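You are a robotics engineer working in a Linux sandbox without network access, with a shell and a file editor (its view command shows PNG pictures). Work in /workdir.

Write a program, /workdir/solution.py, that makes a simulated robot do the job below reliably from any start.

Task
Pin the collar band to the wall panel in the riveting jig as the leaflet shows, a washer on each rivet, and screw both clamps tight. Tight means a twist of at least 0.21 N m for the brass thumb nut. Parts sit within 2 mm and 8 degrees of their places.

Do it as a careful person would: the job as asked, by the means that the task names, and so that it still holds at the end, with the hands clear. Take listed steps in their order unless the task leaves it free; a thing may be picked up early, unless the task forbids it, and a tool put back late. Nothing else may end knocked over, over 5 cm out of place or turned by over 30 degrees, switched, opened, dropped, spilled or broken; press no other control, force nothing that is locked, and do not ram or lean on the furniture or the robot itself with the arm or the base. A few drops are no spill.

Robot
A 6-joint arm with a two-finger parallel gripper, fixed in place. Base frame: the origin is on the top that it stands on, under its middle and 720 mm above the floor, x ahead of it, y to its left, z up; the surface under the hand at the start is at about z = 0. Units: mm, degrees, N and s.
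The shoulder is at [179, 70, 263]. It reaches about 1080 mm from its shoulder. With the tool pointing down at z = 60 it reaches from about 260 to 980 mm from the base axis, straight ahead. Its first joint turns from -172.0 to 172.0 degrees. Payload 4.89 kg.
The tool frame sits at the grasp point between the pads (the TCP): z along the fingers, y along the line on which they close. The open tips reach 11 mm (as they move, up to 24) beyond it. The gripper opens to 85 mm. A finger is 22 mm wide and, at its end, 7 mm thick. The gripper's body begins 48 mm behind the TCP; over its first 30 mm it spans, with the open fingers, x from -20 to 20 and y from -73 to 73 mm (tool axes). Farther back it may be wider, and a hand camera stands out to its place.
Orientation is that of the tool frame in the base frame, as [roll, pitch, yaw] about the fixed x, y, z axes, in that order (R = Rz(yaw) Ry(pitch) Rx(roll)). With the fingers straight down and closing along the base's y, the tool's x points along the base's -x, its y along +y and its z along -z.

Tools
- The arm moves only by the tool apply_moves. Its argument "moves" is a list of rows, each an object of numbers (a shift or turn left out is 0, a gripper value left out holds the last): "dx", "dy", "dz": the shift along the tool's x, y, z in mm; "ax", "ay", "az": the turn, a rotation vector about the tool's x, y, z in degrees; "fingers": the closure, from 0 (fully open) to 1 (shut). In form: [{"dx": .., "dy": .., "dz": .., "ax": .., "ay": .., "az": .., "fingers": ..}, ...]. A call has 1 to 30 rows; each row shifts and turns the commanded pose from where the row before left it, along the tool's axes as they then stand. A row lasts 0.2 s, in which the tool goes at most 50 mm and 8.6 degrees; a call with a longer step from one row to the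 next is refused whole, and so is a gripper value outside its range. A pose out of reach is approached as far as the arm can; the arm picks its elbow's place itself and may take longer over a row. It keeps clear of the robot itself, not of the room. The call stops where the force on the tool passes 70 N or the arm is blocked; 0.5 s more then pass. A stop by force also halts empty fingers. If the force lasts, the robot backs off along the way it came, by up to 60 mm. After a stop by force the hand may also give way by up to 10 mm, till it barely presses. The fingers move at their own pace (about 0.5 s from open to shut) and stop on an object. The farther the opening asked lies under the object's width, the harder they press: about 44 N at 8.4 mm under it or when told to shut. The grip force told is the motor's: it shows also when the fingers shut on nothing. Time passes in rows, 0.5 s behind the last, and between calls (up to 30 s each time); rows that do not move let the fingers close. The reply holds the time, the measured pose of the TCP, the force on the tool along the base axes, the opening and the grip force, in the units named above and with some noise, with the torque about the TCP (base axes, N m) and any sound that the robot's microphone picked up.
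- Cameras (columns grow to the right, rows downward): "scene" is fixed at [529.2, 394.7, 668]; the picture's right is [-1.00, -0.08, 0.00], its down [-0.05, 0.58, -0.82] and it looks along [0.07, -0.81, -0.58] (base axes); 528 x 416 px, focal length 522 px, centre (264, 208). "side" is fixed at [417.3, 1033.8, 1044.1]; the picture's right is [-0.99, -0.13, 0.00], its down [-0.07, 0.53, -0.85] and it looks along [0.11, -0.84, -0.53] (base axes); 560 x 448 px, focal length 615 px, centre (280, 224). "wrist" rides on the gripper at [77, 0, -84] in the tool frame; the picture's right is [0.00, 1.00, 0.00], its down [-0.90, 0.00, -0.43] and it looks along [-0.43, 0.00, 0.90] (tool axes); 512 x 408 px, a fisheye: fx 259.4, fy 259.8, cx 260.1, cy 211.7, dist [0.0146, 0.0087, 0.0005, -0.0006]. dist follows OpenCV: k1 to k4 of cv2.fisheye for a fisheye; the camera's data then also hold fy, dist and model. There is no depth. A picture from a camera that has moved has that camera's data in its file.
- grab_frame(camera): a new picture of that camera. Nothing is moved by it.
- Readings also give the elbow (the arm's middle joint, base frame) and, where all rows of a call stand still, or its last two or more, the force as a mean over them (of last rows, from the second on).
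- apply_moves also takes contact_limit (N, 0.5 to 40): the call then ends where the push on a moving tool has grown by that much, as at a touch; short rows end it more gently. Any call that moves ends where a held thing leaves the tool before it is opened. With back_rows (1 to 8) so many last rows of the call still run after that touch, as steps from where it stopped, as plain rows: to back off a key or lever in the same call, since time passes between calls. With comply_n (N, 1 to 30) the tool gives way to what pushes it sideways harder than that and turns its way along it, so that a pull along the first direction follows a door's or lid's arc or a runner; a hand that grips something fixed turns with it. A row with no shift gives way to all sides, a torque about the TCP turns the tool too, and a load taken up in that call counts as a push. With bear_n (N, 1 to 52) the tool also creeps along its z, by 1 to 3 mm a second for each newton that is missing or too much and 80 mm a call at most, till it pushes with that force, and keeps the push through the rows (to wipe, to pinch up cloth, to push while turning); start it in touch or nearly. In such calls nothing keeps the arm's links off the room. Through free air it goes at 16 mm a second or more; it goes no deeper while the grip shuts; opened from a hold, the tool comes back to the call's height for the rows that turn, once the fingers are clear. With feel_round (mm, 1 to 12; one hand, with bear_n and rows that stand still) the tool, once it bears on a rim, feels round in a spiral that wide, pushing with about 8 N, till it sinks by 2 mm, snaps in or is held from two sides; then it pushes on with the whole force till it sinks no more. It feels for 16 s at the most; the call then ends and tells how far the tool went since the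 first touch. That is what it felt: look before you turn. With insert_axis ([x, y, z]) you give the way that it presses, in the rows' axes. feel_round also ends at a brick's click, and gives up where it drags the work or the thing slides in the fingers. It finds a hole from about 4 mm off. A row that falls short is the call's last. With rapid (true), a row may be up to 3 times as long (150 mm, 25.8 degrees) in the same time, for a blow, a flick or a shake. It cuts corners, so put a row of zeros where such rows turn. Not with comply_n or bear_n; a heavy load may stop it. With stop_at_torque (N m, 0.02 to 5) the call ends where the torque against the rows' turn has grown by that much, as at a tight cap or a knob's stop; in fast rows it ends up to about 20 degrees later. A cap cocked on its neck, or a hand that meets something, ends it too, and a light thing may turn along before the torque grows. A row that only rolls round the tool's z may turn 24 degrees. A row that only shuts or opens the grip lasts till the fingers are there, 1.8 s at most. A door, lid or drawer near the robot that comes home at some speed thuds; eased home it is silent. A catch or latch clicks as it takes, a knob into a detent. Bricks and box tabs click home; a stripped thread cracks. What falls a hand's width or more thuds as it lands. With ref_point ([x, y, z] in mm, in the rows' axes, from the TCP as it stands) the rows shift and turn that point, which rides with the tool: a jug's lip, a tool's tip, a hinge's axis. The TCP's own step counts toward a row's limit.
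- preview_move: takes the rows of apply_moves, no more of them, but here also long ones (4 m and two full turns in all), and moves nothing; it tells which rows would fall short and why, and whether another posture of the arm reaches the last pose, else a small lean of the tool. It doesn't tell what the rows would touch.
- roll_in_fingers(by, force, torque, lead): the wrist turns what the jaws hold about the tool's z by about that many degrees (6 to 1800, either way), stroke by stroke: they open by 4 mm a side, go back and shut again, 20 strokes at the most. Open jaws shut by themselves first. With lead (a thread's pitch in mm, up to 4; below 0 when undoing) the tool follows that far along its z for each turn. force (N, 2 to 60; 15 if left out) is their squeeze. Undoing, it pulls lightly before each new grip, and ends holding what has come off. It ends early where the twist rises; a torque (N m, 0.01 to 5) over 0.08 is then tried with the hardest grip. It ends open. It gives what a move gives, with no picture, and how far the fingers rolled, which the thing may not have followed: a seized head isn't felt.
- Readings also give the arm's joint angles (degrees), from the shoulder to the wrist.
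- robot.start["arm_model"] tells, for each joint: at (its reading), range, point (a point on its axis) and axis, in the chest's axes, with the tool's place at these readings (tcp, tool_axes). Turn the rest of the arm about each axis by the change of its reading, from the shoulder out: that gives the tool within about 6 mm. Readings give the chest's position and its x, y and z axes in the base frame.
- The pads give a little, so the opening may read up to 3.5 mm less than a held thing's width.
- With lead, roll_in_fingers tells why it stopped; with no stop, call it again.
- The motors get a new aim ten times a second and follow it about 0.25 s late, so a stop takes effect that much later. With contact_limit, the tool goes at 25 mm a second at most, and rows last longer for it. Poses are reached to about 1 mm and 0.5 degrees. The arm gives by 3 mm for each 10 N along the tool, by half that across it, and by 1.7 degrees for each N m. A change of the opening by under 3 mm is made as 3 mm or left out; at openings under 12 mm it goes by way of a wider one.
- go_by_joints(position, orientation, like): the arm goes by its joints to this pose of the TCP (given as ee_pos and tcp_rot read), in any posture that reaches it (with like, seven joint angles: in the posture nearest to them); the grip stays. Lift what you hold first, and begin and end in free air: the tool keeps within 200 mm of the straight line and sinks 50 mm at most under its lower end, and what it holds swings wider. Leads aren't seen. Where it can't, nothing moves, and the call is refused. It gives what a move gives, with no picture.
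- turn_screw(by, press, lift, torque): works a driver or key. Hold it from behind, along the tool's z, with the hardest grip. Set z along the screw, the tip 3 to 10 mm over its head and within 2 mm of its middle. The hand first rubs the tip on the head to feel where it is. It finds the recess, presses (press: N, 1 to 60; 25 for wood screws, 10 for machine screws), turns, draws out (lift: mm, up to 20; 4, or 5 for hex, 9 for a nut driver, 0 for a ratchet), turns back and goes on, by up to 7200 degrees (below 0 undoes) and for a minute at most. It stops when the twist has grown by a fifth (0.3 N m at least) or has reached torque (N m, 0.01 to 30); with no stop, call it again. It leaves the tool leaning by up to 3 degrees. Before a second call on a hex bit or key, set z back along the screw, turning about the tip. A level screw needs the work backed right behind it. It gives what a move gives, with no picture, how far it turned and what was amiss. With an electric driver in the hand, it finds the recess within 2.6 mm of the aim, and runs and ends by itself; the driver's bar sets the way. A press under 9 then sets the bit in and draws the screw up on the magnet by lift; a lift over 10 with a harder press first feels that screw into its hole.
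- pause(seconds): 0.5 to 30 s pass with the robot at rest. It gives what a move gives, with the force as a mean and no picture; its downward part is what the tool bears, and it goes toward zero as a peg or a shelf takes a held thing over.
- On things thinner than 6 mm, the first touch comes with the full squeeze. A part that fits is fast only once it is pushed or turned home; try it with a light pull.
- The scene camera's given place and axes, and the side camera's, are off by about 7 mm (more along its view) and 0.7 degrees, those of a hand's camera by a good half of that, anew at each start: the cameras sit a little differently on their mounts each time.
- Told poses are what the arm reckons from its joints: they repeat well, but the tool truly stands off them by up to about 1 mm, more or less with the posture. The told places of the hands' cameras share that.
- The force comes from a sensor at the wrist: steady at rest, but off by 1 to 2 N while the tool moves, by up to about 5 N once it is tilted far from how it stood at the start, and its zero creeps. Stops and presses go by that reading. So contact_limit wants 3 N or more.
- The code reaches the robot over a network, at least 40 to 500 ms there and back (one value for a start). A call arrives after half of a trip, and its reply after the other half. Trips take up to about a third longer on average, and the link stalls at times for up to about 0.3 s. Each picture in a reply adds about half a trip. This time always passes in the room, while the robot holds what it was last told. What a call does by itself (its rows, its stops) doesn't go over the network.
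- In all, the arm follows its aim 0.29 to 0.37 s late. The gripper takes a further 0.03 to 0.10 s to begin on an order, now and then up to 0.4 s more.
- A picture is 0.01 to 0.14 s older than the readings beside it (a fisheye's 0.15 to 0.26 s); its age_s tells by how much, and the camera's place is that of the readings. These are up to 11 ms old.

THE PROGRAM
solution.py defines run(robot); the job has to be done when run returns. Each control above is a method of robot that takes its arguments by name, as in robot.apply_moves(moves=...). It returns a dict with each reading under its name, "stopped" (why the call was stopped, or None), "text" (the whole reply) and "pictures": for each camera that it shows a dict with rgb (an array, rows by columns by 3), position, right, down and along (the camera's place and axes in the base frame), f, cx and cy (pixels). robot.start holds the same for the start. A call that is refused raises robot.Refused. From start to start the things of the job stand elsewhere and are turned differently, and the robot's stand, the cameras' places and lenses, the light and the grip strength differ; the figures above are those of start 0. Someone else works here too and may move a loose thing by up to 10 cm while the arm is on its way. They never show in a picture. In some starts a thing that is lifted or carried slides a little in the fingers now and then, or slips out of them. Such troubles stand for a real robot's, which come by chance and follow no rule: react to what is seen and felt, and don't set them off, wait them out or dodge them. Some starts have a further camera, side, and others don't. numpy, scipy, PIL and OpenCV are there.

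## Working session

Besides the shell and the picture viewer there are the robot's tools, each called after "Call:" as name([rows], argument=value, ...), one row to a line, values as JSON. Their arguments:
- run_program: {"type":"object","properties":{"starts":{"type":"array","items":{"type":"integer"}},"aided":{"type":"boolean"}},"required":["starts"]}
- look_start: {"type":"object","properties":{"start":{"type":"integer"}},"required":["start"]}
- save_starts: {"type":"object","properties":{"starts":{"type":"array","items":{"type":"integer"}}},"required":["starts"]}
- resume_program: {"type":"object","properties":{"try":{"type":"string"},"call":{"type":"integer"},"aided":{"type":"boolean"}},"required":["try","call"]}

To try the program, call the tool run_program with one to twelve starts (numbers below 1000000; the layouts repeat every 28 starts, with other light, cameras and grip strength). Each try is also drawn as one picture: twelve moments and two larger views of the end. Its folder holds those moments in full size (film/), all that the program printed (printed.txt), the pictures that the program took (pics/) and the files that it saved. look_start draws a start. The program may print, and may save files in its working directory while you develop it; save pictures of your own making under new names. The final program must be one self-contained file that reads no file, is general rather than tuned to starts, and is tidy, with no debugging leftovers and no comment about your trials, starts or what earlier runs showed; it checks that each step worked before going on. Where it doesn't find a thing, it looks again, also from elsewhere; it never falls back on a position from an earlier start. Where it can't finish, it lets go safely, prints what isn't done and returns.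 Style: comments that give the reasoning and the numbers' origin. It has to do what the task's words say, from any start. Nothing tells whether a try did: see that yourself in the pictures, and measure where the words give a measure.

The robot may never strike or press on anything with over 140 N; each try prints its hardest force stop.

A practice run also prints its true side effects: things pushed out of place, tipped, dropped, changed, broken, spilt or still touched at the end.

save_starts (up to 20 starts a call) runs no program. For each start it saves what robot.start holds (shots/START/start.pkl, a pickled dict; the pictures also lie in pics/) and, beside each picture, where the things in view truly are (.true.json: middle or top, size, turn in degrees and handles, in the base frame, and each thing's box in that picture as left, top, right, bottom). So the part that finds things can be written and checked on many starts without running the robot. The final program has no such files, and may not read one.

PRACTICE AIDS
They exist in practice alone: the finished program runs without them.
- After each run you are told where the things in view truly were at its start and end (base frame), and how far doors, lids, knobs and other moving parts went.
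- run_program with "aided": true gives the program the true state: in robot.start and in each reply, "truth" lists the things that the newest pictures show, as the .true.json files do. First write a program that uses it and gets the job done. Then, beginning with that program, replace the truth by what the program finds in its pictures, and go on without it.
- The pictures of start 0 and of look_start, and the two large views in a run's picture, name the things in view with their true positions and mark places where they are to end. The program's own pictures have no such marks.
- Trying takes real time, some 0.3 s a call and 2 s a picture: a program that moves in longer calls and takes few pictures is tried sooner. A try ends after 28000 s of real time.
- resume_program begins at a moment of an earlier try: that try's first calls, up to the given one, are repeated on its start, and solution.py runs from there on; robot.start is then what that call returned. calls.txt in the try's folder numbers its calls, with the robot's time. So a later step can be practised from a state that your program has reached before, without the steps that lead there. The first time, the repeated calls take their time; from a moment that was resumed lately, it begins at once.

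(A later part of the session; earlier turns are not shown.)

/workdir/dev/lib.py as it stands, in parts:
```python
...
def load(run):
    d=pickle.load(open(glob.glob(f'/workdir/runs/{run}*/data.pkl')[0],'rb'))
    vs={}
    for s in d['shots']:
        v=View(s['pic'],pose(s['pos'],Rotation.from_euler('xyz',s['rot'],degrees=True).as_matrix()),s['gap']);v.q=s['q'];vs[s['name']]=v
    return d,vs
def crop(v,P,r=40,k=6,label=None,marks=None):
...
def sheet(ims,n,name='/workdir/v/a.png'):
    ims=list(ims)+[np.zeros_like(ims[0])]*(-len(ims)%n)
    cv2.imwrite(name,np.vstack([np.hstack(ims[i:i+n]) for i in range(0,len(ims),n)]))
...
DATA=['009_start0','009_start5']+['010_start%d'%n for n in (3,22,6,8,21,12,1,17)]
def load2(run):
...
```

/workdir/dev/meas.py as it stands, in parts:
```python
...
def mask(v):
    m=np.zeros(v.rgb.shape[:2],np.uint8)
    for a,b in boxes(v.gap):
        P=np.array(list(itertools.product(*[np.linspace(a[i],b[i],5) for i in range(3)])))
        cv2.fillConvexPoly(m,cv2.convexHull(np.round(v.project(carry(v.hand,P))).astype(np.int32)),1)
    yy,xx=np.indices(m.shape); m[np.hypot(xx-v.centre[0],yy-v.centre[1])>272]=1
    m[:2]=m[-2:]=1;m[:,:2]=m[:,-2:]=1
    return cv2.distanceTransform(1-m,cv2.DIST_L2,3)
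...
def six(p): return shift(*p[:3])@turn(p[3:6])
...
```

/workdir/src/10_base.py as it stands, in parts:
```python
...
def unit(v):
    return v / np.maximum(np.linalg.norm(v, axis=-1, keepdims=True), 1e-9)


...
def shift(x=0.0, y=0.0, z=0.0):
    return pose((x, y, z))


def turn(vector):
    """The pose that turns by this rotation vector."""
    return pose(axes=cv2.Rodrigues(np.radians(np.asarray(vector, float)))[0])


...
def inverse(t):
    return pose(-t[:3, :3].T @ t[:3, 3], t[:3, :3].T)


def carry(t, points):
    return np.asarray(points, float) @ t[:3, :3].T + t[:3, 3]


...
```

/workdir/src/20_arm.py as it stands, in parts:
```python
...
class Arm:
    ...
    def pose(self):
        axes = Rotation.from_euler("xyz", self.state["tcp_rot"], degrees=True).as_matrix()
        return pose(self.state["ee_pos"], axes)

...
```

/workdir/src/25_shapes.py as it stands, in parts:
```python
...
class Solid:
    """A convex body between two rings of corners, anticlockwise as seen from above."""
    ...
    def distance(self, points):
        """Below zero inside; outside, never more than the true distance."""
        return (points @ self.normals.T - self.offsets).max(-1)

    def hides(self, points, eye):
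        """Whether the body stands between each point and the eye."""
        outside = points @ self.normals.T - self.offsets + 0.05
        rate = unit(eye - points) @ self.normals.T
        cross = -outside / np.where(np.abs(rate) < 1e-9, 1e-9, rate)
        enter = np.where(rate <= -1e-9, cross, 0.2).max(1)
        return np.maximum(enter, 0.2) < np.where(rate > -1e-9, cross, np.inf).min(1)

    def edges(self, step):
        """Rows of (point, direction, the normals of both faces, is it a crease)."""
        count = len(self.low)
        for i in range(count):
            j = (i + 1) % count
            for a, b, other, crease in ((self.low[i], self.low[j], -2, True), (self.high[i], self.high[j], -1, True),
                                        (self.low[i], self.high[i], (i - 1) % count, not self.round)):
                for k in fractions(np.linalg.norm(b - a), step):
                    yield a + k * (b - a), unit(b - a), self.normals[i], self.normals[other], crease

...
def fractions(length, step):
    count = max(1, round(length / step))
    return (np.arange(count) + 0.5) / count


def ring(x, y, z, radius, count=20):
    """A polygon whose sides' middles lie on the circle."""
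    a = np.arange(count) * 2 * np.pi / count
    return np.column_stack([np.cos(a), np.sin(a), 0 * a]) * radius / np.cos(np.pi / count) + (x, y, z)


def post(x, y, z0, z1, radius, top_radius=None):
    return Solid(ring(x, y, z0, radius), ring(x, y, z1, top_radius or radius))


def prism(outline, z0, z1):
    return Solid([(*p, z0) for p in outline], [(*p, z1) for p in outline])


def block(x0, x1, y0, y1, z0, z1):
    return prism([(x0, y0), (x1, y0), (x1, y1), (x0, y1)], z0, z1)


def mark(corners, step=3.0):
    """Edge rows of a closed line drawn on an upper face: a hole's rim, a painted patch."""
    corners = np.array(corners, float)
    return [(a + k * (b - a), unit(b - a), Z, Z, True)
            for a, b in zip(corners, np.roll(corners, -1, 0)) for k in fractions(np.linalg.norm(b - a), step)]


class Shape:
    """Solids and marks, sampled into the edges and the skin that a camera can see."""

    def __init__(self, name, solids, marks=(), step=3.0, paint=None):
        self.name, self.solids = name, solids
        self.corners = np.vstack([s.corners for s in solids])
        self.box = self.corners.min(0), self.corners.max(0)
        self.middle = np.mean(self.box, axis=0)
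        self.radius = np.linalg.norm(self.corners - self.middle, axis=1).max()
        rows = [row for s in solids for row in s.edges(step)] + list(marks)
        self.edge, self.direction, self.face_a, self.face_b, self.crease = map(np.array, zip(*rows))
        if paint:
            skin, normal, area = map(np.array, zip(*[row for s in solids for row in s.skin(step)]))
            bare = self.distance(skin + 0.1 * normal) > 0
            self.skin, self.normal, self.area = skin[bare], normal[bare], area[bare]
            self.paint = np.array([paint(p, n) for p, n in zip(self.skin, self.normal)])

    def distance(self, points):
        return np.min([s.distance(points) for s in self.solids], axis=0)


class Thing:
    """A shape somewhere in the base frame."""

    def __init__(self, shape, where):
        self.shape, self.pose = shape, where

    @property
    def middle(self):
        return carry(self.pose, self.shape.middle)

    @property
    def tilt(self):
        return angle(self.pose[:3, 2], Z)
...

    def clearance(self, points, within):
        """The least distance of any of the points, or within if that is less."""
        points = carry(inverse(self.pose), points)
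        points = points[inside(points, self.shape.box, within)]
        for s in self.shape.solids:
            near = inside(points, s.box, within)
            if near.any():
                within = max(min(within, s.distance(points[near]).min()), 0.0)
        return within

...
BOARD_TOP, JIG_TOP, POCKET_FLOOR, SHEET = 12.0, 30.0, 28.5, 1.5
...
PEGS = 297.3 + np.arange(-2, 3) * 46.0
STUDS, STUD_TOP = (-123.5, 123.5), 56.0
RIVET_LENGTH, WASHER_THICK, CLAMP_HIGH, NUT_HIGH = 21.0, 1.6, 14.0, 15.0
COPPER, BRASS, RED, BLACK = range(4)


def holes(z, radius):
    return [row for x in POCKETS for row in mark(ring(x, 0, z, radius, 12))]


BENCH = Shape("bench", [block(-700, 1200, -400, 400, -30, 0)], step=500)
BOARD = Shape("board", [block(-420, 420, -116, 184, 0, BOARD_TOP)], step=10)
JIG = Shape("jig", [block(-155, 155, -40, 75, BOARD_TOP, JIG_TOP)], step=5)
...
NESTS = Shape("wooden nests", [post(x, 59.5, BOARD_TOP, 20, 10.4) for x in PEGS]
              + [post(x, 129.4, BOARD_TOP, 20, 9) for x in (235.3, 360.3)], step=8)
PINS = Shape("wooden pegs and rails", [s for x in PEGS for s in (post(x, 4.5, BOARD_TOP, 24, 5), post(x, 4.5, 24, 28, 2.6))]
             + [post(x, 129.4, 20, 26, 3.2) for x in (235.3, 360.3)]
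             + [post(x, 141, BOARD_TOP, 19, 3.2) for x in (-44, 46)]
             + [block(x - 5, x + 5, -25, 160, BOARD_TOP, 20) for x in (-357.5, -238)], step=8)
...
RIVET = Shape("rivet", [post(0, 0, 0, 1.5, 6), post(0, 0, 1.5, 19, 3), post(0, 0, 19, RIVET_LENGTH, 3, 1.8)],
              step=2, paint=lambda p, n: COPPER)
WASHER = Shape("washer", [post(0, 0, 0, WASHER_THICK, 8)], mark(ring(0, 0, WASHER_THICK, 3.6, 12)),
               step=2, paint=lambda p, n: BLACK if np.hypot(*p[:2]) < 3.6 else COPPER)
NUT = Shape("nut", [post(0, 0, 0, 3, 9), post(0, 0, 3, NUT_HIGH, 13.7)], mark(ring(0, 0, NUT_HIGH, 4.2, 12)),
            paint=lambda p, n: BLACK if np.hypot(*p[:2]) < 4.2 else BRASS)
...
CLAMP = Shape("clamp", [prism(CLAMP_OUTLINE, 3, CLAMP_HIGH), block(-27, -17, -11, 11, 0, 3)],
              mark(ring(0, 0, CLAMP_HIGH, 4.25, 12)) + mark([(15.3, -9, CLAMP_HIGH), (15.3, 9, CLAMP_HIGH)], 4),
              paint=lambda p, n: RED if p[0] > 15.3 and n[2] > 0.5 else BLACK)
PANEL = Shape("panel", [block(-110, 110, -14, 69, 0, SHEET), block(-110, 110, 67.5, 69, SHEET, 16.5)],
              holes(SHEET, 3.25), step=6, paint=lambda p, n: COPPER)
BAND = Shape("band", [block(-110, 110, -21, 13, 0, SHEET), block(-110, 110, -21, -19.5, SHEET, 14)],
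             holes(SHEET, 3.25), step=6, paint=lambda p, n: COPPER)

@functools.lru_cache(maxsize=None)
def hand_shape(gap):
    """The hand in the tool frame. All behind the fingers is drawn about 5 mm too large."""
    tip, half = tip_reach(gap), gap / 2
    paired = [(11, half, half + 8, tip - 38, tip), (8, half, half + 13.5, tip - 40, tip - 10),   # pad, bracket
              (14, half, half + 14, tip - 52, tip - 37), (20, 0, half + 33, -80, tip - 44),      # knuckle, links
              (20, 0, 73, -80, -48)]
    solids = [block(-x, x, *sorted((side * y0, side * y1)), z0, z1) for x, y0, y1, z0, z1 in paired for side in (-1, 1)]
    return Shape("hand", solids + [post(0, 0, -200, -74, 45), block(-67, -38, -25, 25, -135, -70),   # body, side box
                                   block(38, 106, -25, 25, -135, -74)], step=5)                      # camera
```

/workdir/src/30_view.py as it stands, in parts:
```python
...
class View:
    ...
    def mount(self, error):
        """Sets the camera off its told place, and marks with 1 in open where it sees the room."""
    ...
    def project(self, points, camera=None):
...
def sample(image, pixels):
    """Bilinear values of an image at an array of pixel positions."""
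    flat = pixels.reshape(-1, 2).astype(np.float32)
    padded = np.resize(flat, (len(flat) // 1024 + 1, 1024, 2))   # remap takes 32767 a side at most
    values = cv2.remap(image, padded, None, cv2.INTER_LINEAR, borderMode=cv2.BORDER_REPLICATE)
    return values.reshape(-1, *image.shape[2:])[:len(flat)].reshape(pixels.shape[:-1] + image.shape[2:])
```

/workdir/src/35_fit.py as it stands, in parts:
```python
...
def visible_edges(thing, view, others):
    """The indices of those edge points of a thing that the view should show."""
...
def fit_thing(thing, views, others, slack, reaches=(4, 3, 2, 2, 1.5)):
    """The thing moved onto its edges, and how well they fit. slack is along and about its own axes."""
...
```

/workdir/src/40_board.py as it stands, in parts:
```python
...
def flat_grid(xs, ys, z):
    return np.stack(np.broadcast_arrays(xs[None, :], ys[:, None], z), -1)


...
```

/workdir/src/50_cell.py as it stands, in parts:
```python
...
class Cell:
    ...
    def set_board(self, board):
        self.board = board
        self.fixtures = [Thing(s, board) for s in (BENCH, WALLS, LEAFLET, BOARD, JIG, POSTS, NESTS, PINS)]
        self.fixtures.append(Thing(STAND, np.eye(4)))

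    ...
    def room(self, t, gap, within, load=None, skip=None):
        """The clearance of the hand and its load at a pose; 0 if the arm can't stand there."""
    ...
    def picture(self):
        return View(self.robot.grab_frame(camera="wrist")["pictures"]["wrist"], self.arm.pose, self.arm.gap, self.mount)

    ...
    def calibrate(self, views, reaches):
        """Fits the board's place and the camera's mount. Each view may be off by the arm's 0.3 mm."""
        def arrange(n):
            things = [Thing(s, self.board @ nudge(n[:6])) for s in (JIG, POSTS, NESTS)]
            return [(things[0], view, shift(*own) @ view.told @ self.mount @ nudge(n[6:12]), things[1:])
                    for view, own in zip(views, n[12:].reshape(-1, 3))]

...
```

View /workdir/v/a.png

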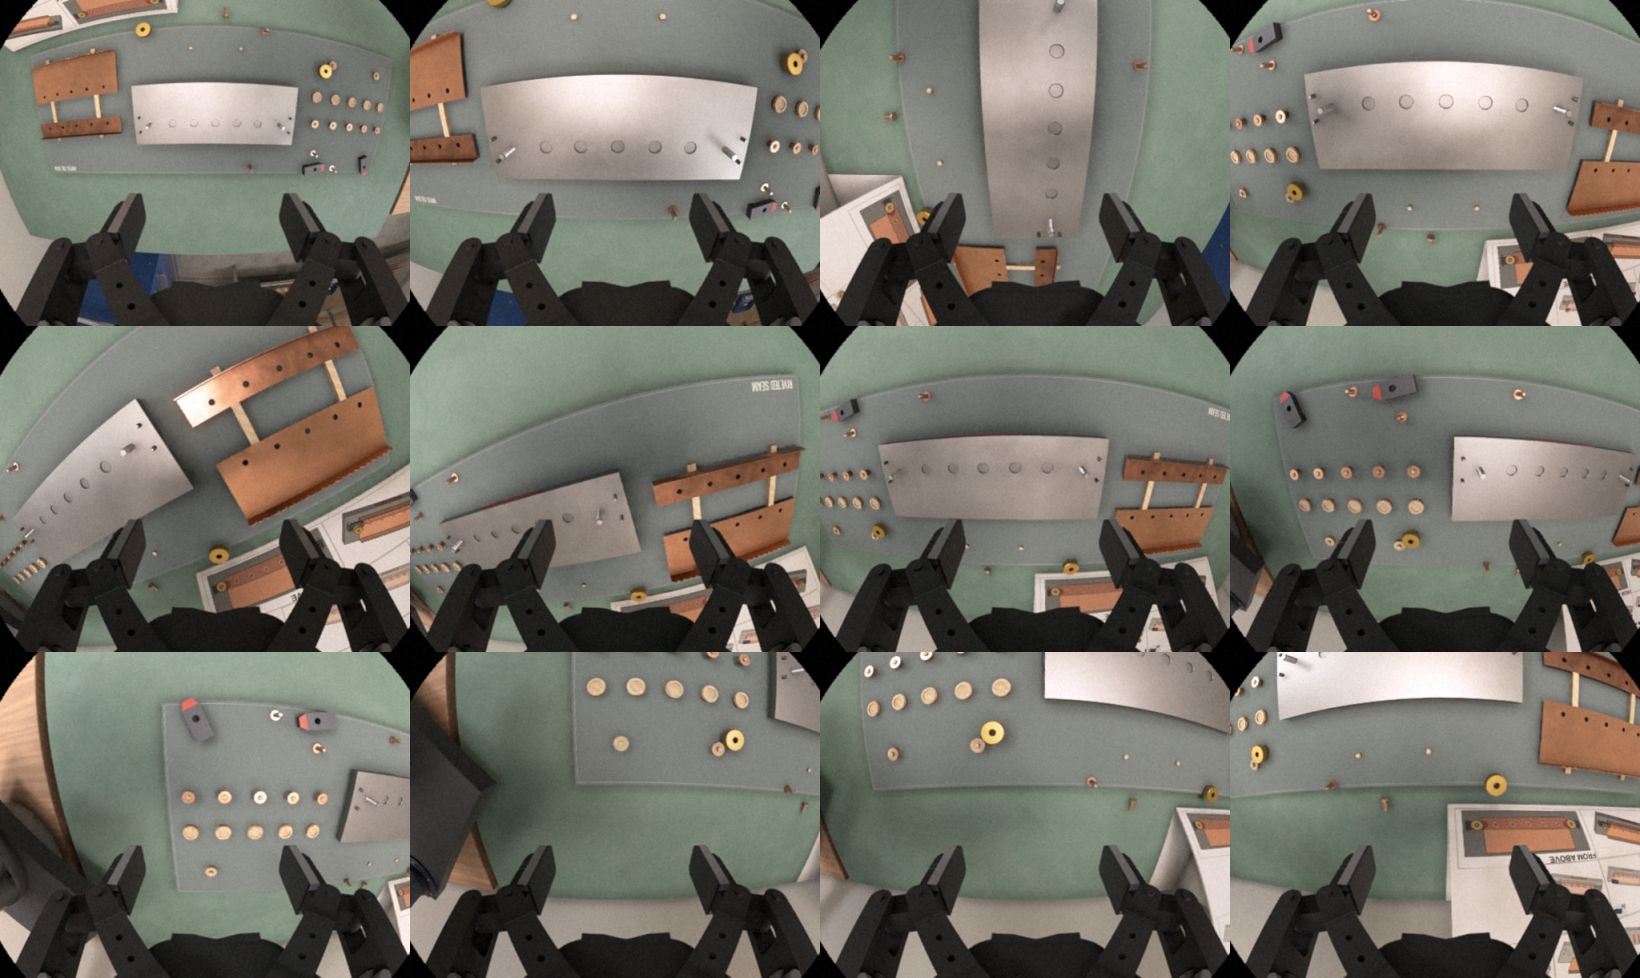

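```bash
cd /workdir && cat >> dev/lib.py <<'E'
def recal(cell,vs):
    cell.calibrate(vs[:12],(5,3,2,1.5))
    for v in vs: v.mount(cell.mount)
E
cat > tmp.py <<'E'
exec(open('dev/lib.py').read())
ims={'rivet':[],'other':[]}
for run in DATA:
    d,cell,vs=load2(run);recal(cell,vs)
    for t in d['truth']:
        k=t['name'].split()[-1]
        w=[v for v in vs if v.name==k+' %d %d'%tuple(t['centre'][:2])]
        if k=='rivet':
            ims[k]+=[crop(v,t['centre'],22,2,run[9:] if v is w[0] else None) for v in w]
        elif k in('nut','clamp'):
            ims['other']+=[cv2.resize(crop(v,t['centre'],55,1),(110,110)) for v in w]
sheet(ims['rivet'],20);sheet(ims['other'],16,'v/b.png')
E
python3 tmp.py
```

```text
(no output)
```

View /workdir/v/a.png

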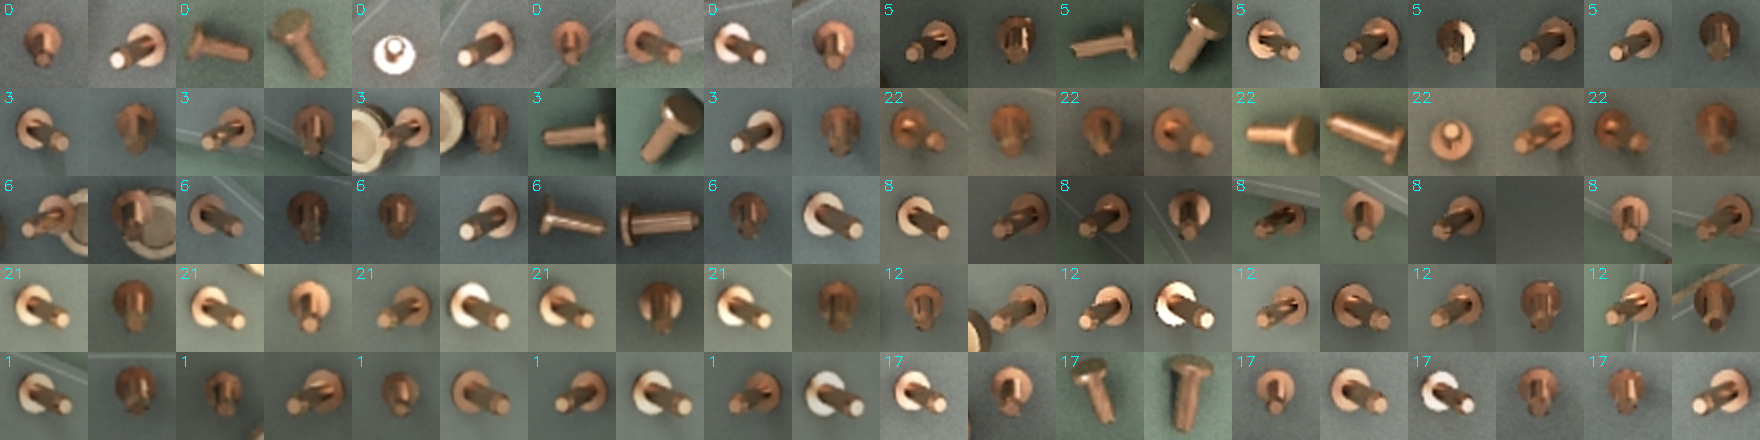

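View /workdir/v/b.png

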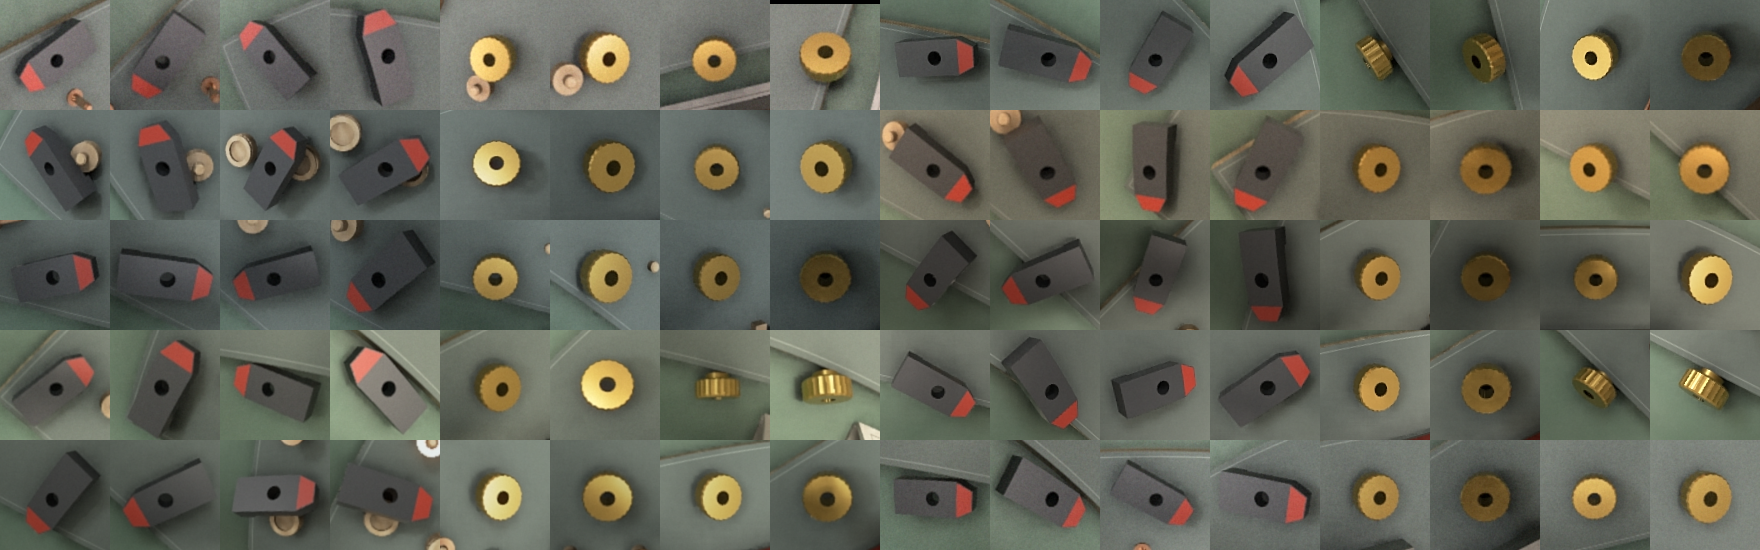

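```bash
cd /workdir && cat >> dev/lib.py <<'E'
SH={'rivet':RIVET,'nut':NUT,'clamp':CLAMP,'washer':WASHER,'panel':PANEL,'band':BAND}
def true_thing(t):
    s=SH[t['name'].split()[-1]]
    return Thing(s,shift(*t['centre'])@turn(Z*t['yaw'])@(turn(Y*3.3) if s is CLAMP else np.eye(4))@shift(*-s.middle))
E
cat > tmp.py <<'E'
exec(open('dev/lib.py').read())
S={}
for run in DATA:
    d,cell,vs=load2(run);recal(cell,vs)
    for v in vs[4:]:
        eye=v.camera[:3,3]
        L=np.log(cv2.GaussianBlur(v.rgb,(0,0),0.8)+8)
        F=np.stack([L[...,0]-L[...,1],L[...,2]-L[...,1],L[...,1]],-1)
        def get(P):
            px=v.project(P);ok=(sample(v.open,px)>.99)&(np.linalg.norm(P-eye,axis=1)<350)
            return sample(F,px)[ok]
        G=flat_grid(np.arange(-400,401,10.),np.arange(-105,175,10.),12.).reshape(-1,3)
        G=G[(JIG.distance(G+Z)>20)&~((G[:,0]<-170)&(G[:,1]>-35)&(G[:,1]<170))]
        ref=np.median(get(carry(cell.board,G)),0)
        def add(k,P): S.setdefault(k,[]).append(get(P)-ref)
        add('board',carry(cell.board,G[(G[:,0]<190)][::3]))
        add('bench',carry(cell.board,np.array([[x,y,0] for x in range(-40,400,20) for y in(-170,-140,230,260)],float)))
        add('jig',carry(cell.board,np.array([[x,y,30] for x in range(-100,101,20) for y in(-25,20,40,60)],float)))
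        add('wood',carry(cell.board,np.array([[x+a,59.5+b,20] for x in PEGS for a in(-5,0,5) for b in(-5,0,5)],float)))
        for t in d['truth']:
            th=true_thing(t);k=th.shape.name
            if t['tilt']>4 or np.linalg.norm(th.middle-eye)>300: continue
            if k in('rivet','washer') and np.linalg.norm(th.middle-eye)>200: continue
            th.pose=cell.board@inverse(d['B'])@th.pose
            if k in('rivet','washer'): th,_=fit_thing(th,[v],[],[1,1,0,0,0,0],(2,1.5))
            s=th.shape
            P={'rivet':[[0,0,z] for z in (1.5,4,7,10,13,16,19)]+list(ring(0,0,1.5,4.2,8)),'washer':ring(0,0,1.6,5.8,10),'nut':ring(0,0,15,9,10),'clamp':[[x,y,14] for x in(-22,-17,-12,-8,9) for y in(-6,6)],
               'panel':[[x,y,1.5] for x in range(-100,101,25) for y in(15,40)],'band':[[x,-8,1.5] for x in range(-100,101,25)]}[k]
            add(k,carry(th.pose,P))
            if k=='clamp': add('red',carry(th.pose,[[20,0,14],[19,3,14],[19,-3,14]]))
S={k:np.vstack(v) for k,v in S.items()}
pickle.dump(S,open('/tmp/S.pkl','wb'))
ims=[]
for k,F in S.items():
    print(k,len(F),[np.round(np.percentile(F[:,i],[2,15,50,85,98]),2).tolist() for i in range(3)])
    im=np.zeros((300,400,3),np.uint8)
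    for g in np.arange(-1,1.3,.2):
        cv2.line(im,(int((g+.4)*250),0),(int((g+.4)*250),299),(120 if abs(g)<.01 else 45,)*3);cv2.line(im,(0,int((.2-g)*250)),(399,int((.2-g)*250)),(120 if abs(g)<.01 else 45,)*3)
    for a,b,l in F[np.random.permutation(len(F))[:3000]]:
        cv2.circle(im,(int((a+.4)*250),int((.2-b)*250)),1,(255,100,0) if l<-.25 else (0,255,0) if l<.25 else (0,255,255) if l<.6 else (255,255,255),-1)
    cv2.putText(im,k,(3,290),0,.6,(0,0,255),2);ims.append(im)
sheet(ims,4)
E
python3 tmp.py
```

```text
board 14494 [[-0.01, -0.01, 0.0, 0.01, 0.13], [-0.14, -0.01, 0.0, 0.01, 0.01], [-0.36, -0.12, 0.03, 0.12, 0.27]]
bench 5301 [[-0.11, -0.09, -0.08, -0.07, -0.06], [-0.09, -0.08, -0.07, -0.06, -0.05], [-0.38, -0.09, 0.11, 0.23, 0.35]]
jig 3524 [[0.05, 0.08, 0.1, 0.11, 0.11], [-0.04, -0.03, -0.01, 0.02, 0.05], [-0.16, 0.0, 0.14, 0.41, 0.59]]
wood 5159 [[0.12, 0.16, 0.2, 0.22, 0.25], [-0.22, -0.19, -0.17, -0.15, -0.06], [-0.39, 0.08, 0.29, 0.39, 0.49]]
panel 641 [[0.06, 0.37, 0.39, 0.41, 0.42], [-0.29, -0.28, -0.26, -0.24, 0.03], [-0.37, -0.25, -0.11, 0.12, 0.56]]
band 437 [[0.03, 0.3, 0.41, 0.43, 0.44], [-0.27, -0.26, -0.24, -0.2, 0.03], [-0.59, -0.46, -0.28, 0.24, 0.59]]
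nut 1078 [[0.06, 0.12, 0.26, 0.28, 0.3], [-0.6, -0.56, -0.53, -0.37, -0.01], [-0.37, 0.01, 0.22, 0.53, 0.79]]
clamp 1183 [[0.03, 0.05, 0.06, 0.63, 0.91], [-0.12, -0.04, 0.05, 0.07, 0.08], [-0.7, -0.5, -0.32, -0.14, 0.02]]
red 350 [[0.03, 0.05, 0.06, 0.07, 0.07], [0.04, 0.05, 0.06, 0.07, 0.08], [-0.67, -0.48, -0.31, -0.12, -0.02]]
rivet 3716 [[0.04, 0.22, 0.31, 0.38, 0.44], [-0.3, -0.24, -0.2, -0.13, 0.03], [-0.77, -0.49, -0.23, 0.22, 0.65]]
washer 2886 [[0.04, 0.18, 0.31, 0.34, 0.35], [-0.23, -0.21, -0.19, -0.12, 0.07], [-0.3, -0.02, 0.18, 0.53, 0.74]]
```

View /workdir/v/a.png

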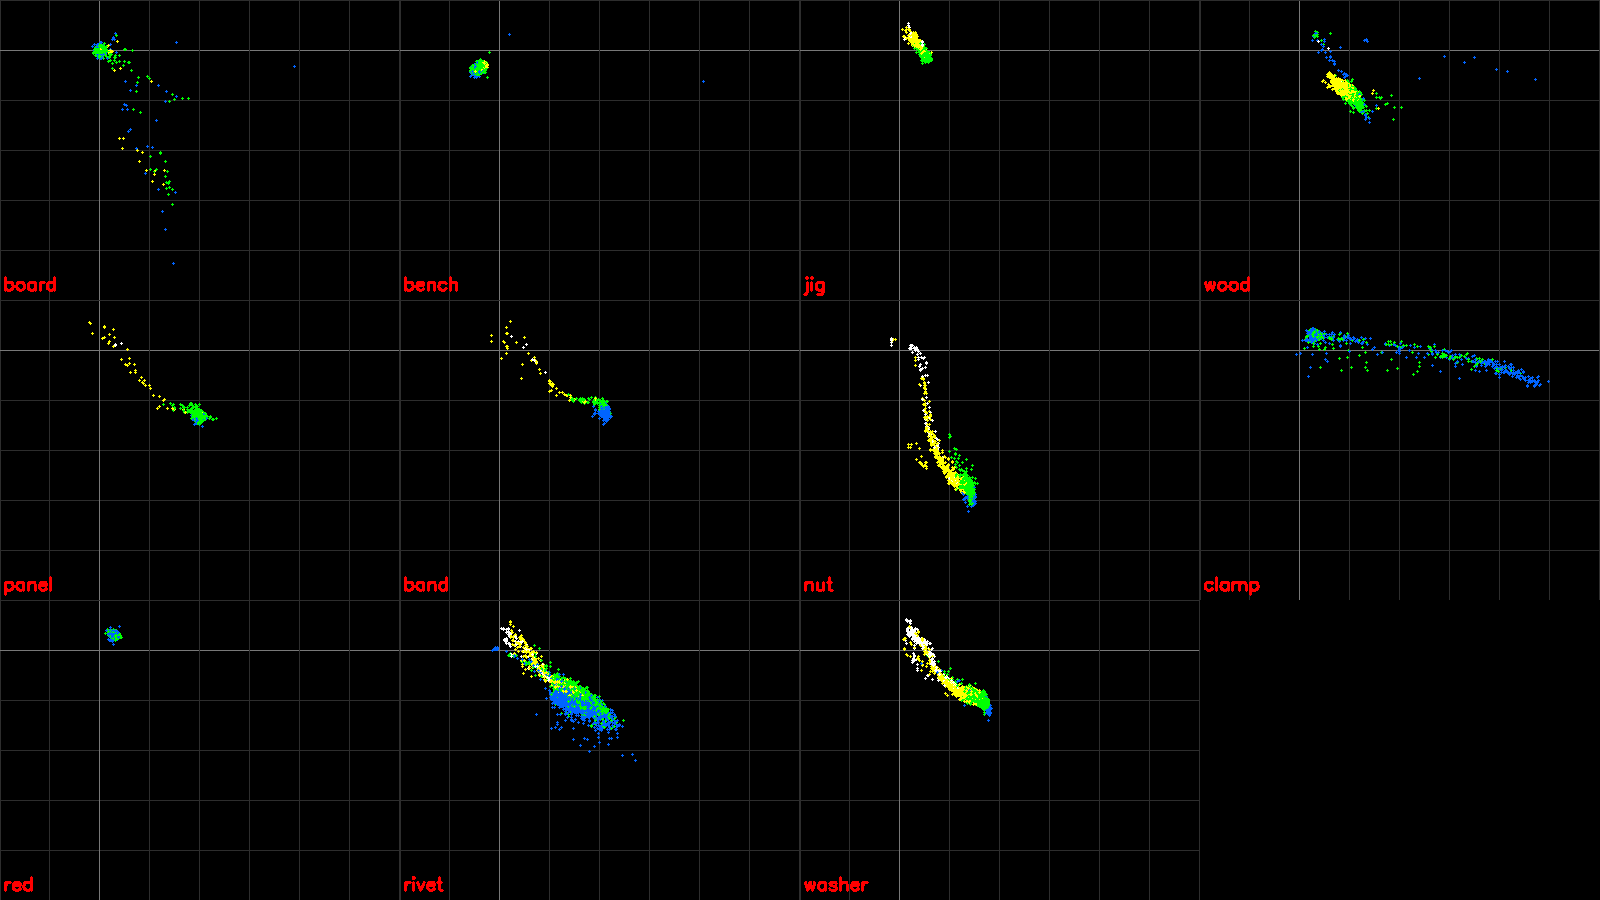

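```bash
cd /workdir && python3 - <<'E'
p='src/25_shapes.py';s=open(p).read()
a=s.index('    def hides(self, points, eye):\n        """Whether the body');b=s.index('    def edges(self, step)')
s=s[:a]+'''    def entry(self, eye, rays):
        """How far each ray runs till it enters the body; infinity if it passes by or only grazes."""
        rate = rays @ self.normals.T
        cross = (self.offsets - 0.05 - self.normals @ eye) / np.where(np.abs(rate) < 1e-9, 1e-9, rate)
        enter = np.where(rate <= -1e-9, cross, 0).max(1)
        return np.where(enter < np.where(rate > -1e-9, cross, np.inf).min(1), enter, np.inf)

'''+s[b:]
a=s.index('    def hides(self, points, eye):\n        points, eye');b=s.index('    def clearance(')
s=s[:a]+'''    def entry(self, eye, rays):
        eye, rays = carry(inverse(self.pose), eye), rays @ self.pose[:3, :3]
        depth = np.full(len(rays), np.inf)
        for s in self.shape.solids:
            tangent = np.sum((s.middle - eye) ** 2) - s.radius ** 2   # only rays within its sphere can meet it
            near = np.flatnonzero(rays @ (s.middle - eye) > (np.sqrt(tangent) if tangent > 0 else -np.inf))
            if len(near):
                depth[near] = np.minimum(depth[near], s.entry(eye, rays[near]))
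        return depth

    def hides(self, points, eye):
        return self.entry(eye, unit(points - eye)) < np.linalg.norm(points - eye, axis=1) - 0.2

'''+s[b:]
a=s.index('class Shape:');b=s.index('class Thing:')
s=s[:a]+'''class Shape:
    """Solids and marks, sampled into the edges that a camera can see, and the colours that it shows."""

    def __init__(self, name, solids, colours=(), marks=(), step=3.0):
        self.name, self.solids, self.colours = name, solids, colours
        self.corners = np.vstack([s.corners for s in solids])
        self.box = self.corners.min(0), self.corners.max(0)
        self.middle = np.mean(self.box, axis=0)
        self.radius = np.linalg.norm(self.corners - self.middle, axis=1).max()
        rows = [row for s in solids for row in s.edges(step)] + list(marks)
        self.edge, self.direction, self.face_a, self.face_b, self.crease = map(np.array, zip(*rows))

    def distance(self, points):
        return np.min([s.distance(points) for s in self.solids], axis=0)


class Part(Shape):
    """A loose part's shape. Its frame lies in the middle of its underside, under its (middle) hole.

    paint(point, normal) gives the colour at a place, and rests are the angles by which it can
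    lie tipped about its y axis on a flat top."""

    def __init__(self, name, solids, colours, marks, step, paint=None, rests=(0,)):
        super().__init__(name, solids, colours, marks, step)
        self.round, self.rests = solids[0].round, rests
        skin, normal, area = map(np.array, zip(*[row for s in solids for row in s.skin(step / 3)]))
        area[self.distance(skin + 0.1 * normal) <= 0] = 0
        chosen = np.searchsorted(np.cumsum(area), fractions(160, 1) * area.sum())   # 160 points of equal share
        self.skin, self.normal, self.area = skin[chosen], normal[chosen], area.sum() / 160
        self.paint = np.array([paint(p, n) if paint else colours[0] for p, n in zip(self.skin, self.normal)])


'''+s[b:]
s=s.replace('''COPPER, BRASS, RED, BLACK = range(4)
''','''COPPER, BRASS, RED, BLACK, GROUND, STEEL, WOOD = range(7)
ANY_COLOUR = tuple(range(7))
''')
a=s.index('BENCH = Shape');b=s.index('@functools.lru_cache')
s=s[:a]+'''BENCH = Shape("bench", [block(-700, 1200, -400, 400, -30, 0)], step=2000)
WALLS = Shape("walls", [block(-900, 1800, 400, 900, 0, 1500), block(-1200, -685, -900, 900, 0, 1500)], ANY_COLOUR, step=2000)
LEAFLET = Shape("leaflet", [Solid([(-520, 202, 0), (-65, 202, 0), (-65, 400, 0), (-520, 400, 0)],
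                                  [(-520, 358, 270), (-65, 358, 270), (-65, 400, 270), (-520, 400, 270)])], ANY_COLOUR, step=100)
BOARD = Shape("board", [block(-420, 420, -116, 184, 0, BOARD_TOP)], step=10)
JIG = Shape("jig", [block(-155, 155, -40, 75, BOARD_TOP, JIG_TOP)], (STEEL,), step=5)
POSTS = Shape("studs and guide pins", [post(x, 0, JIG_TOP, STUD_TOP, 4) for x in STUDS]
              + [post(x, y, JIG_TOP, 38.5, 2.5) for x in (-144, 144) for y in (-14.5, 14.5)], (STEEL, BLACK), step=5)
WOODWORK = Shape("cups, pegs and rails", [post(x, 59.5, BOARD_TOP, 20, 10.4) for x in PEGS]
                 + [s for x in PEGS for s in (post(x, 4.5, BOARD_TOP, 24, 5), post(x, 4.5, 24, 28, 2.6))]
                 + [s for x in (235.3, 360.3) for s in (post(x, 129.4, BOARD_TOP, 20, 9), post(x, 129.4, 20, 26, 3.2))]
                 + [post(x, 141, BOARD_TOP, 19, 3.2) for x in (-44, 46)]
                 + [block(x - 5, x + 5, -25, 160, BOARD_TOP, 20) for x in (-357.5, -238)], (WOOD,), step=8)
# What is only a matter of colour: the board's wooden sides, the jig's red label and the board's white one.
TRIM = [Shape("sides", [block(x - 0.3, x + 0.3, -116, 184, 0, BOARD_TOP) for x in (-420, 420)]
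              + [block(-420, 420, y - 0.3, y + 0.3, 0, BOARD_TOP) for y in (-116, 184)], (WOOD,), step=2000),
        Shape("label", [block(-50, 50, -40.3, -39, 14, 28)], (RED, COPPER), step=2000),
        Shape("lettering", [block(-415, -320, -114, -92, 11, 12.2)], (STEEL,), step=2000)]
# The robot's own stand, in the base frame: plate, column and camera mast.
STAND = Shape("stand", [block(-130, 157, -217, 142, 0, 103), post(60, 0, 100, 330, 80), post(-90, -172, 100, 1200, 45)],
              ANY_COLOUR, step=100)

RIVET = Part("rivet", [post(0, 0, 0, 1.5, 6), post(0, 0, 1.5, 19, 3), post(0, 0, 19, RIVET_LENGTH, 3, 2)], (COPPER,), (), 2,
             rests=(0, 100))
WASHER = Part("washer", [post(0, 0, 0, WASHER_THICK, 8)], (COPPER,), mark(ring(0, 0, WASHER_THICK, 3.6, 12)), 2,
              lambda p, n: GROUND if np.hypot(*p[:2]) < 3.6 else COPPER)
NUT = Part("nut", [post(0, 0, 4, NUT_HIGH, 13.7), post(0, 0, 0, 4, 6.5)], (BRASS, BLACK), mark(ring(0, 0, NUT_HIGH, 4.2, 12)), 3,
           lambda p, n: GROUND if np.hypot(*p[:2]) < 4.2 else BRASS, rests=(0, 90, 180))
CLAMP = Part("clamp", [prism([(-27, -11), (15, -11), (24.6, -5.6), (24.6, 5.6), (15, 11), (-27, 11)], 3, CLAMP_HIGH),
                       block(-27, -19, -11, 11, 0, 3)], (BLACK, RED),
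             mark(ring(0, 0, CLAMP_HIGH, 4.25, 12)) + mark([(15.3, -9, CLAMP_HIGH), (15.3, 9, CLAMP_HIGH)], 4), 3,
             lambda p, n: RED if p[0] > 15.3 and n[2] > 0.5 else BLACK, rests=(3.5,))
PANEL = Part("panel", [block(-110, 110, -14, 69, 0, SHEET), block(-110, 110, 67.5, 69, SHEET, 16.5)], (COPPER,),
             holes(SHEET, 3.25), 6)
BAND = Part("band", [block(-110, 110, -21, 13, 0, SHEET), block(-110, 110, -21, -19.5, SHEET, 14)], (COPPER,),
            holes(SHEET, 3.25), 6)


'''+s[b:]
s=s.replace("block(38, 106, -25, 25, -135, -74)], step=5)                      # camera","block(38, 106, -25, 25, -135, -74)], step=5)                      # camera")
open(p,'w').write(s)
p='src/50_cell.py';s=open(p).read()
s=s.replace("POSTS, NESTS, PINS)","POSTS, WOODWORK)").replace("(JIG, POSTS, NESTS)","(JIG, POSTS)")
open(p,'w').write(s)
E
cat > src/30_view.py <<'E'


# ---------------------------------------------------------------------------
# Pictures
# ---------------------------------------------------------------------------

class View:
    """A picture with its camera: x to the right, y down, z along the view."""

    def __init__(self, picture, hand=None, gap=85.0, mount=np.eye(4)):
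        self.rgb = picture["rgb"].astype(np.float32)
        self.light = (self.rgb / 255) ** 1.5 + 0.002   # on this scale a blurred edge stays where it is
        u, _, vt = np.linalg.svd(np.column_stack([picture[k] for k in ("right", "down", "along")]))
        self.told = pose(picture["position"], u @ vt)
        self.focal = np.array([picture["f"], picture.get("fy", picture["f"])])
        self.centre = np.array([picture["cx"], picture["cy"]])
        self.dist = np.array(picture["dist"]) if picture.get("model") == "fisheye" else None
        self.hand, self.gap, self.unlike = hand, gap, None
        self.mount(mount)

    @property
    def eye(self):
        return self.camera[:3, 3]

    def mount(self, error):
        """Sets the camera off its told place, and marks with 1 in open where it sees the room."""
        self.camera = self.told @ error
        self.open = np.zeros(self.rgb.shape[:2], np.float32)
        self.open[4:-4, 4:-4] = 1
        if self.dist is not None:   # the fisheye's corners are black from 61 degrees on
            self.open[np.hypot(*(np.indices(self.open.shape)[::-1] - self.centre[:, None, None])) > 1.04 * self.focal[0]] = 0
        if self.hand is not None:
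            fingers = np.zeros(self.open.shape, np.uint8)
            for solid in hand_shape(round(self.gap)).solids[:10]:
                outline = np.round(self.project(carry(self.hand, solid.corners))).astype(np.int32)
                cv2.fillConvexPoly(fingers, cv2.convexHull(outline), 1)
            self.open *= 1 - grown(fingers, 3 if error[:3, 3].any() else 14)   # wider while the error is unknown

    def project(self, points, camera=None):
        p = carry(inverse(self.camera if camera is None else camera), points)
        if self.dist is None:
            return p[..., :2] / np.maximum(p[..., 2:], 1e-3) * self.focal + self.centre
        r = np.hypot(p[..., 0], p[..., 1]) + 1e-9
        theta = np.arctan2(r, p[..., 2])
        spread = theta * np.polyval([*self.dist[::-1], 1], np.minimum(theta, 1.6) ** 2)
        return p[..., :2] * (spread / r)[..., None] * self.focal + self.centre

    def ray(self, pixel):
        """The direction in which a pixel of the hand's fisheye looks."""
        p = (np.asarray(pixel, float) - self.centre) / self.focal
        theta = spread = np.linalg.norm(p)
        for _ in range(6):
            theta = spread / np.polyval([*self.dist[::-1], 1], theta ** 2)
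        return np.append(unit(p) * np.sin(theta), np.cos(theta)) @ self.camera[:3, :3].T


def grown(mask, margin):
    return cv2.dilate(mask.astype(np.uint8), cv2.getStructuringElement(cv2.MORPH_ELLIPSE, (2 * margin + 1,) * 2))


def sample(image, pixels):
    """Bilinear values of an image at an array of pixel positions."""
    flat = pixels.reshape(-1, 2).astype(np.float32)
    padded = np.resize(flat, (len(flat) // 1024 + 1, 1024, 2))   # remap takes 32767 a side at most
    values = cv2.remap(image, padded, None, cv2.INTER_LINEAR, borderMode=cv2.BORDER_REPLICATE)
    return values.reshape(-1, *image.shape[2:])[:len(flat)].reshape(pixels.shape[:-1] + image.shape[2:])
E
cat > tmp.py <<'E'
exec(open('dev/meas.py').read())
d,vs=load('008')
x=pickle.load(open('dev/cal008.pkl','rb'))
B=d['B']@shift(x[6],x[7])@turn(Z*x[8])
for v in vs.values(): v.mount(six(x[:6]))
ims=[]
def ov(v,P,things,r=50,k=4):
    marks=[(v.project(carry(t.pose,t.shape.edge[visible_edges(t,v,[o for o in things if o is not t])])),(0,255,0)) for t in things]
    return crop(v,P,r,k,None,marks)
W=Thing(WOODWORK,B);J=Thing(JIG,B);P=Thing(POSTS,B)
ws=[Thing(WASHER,B@shift(x,4.5,24)) for x in PEGS]
for n in ('washer-90_25','washer0_0'): ims.append(ov(vs[n],carry(B,(297.3,4.5,22)),[W]+ws))
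ims.append(ov(vs['peg-90_0'],carry(B,(360,129,22)),[W]))
ims.append(ov(vs['peg0_0'],carry(B,(235,129,22)),[W]))
for n,u in (('stud127_-90_25',135),('stud127_0_0',135),('stud-127_-90_25',-135),('stud-127_0_0',-135)): ims.append(ov(vs[n],carry(B,(u,0,40)),[P,J]))
for n,p in (('sheets90_0',(-238,-20,20)),('sheets-90_0',(-238,160,20)),('sheets0_0',(-357,160,20)),('jig-90',(46,141,15))): ims.append(ov(vs[n],carry(B,p),[W]))
sheet(ims,4)
E
python3 tmp.py
```

```text
(no output)
```

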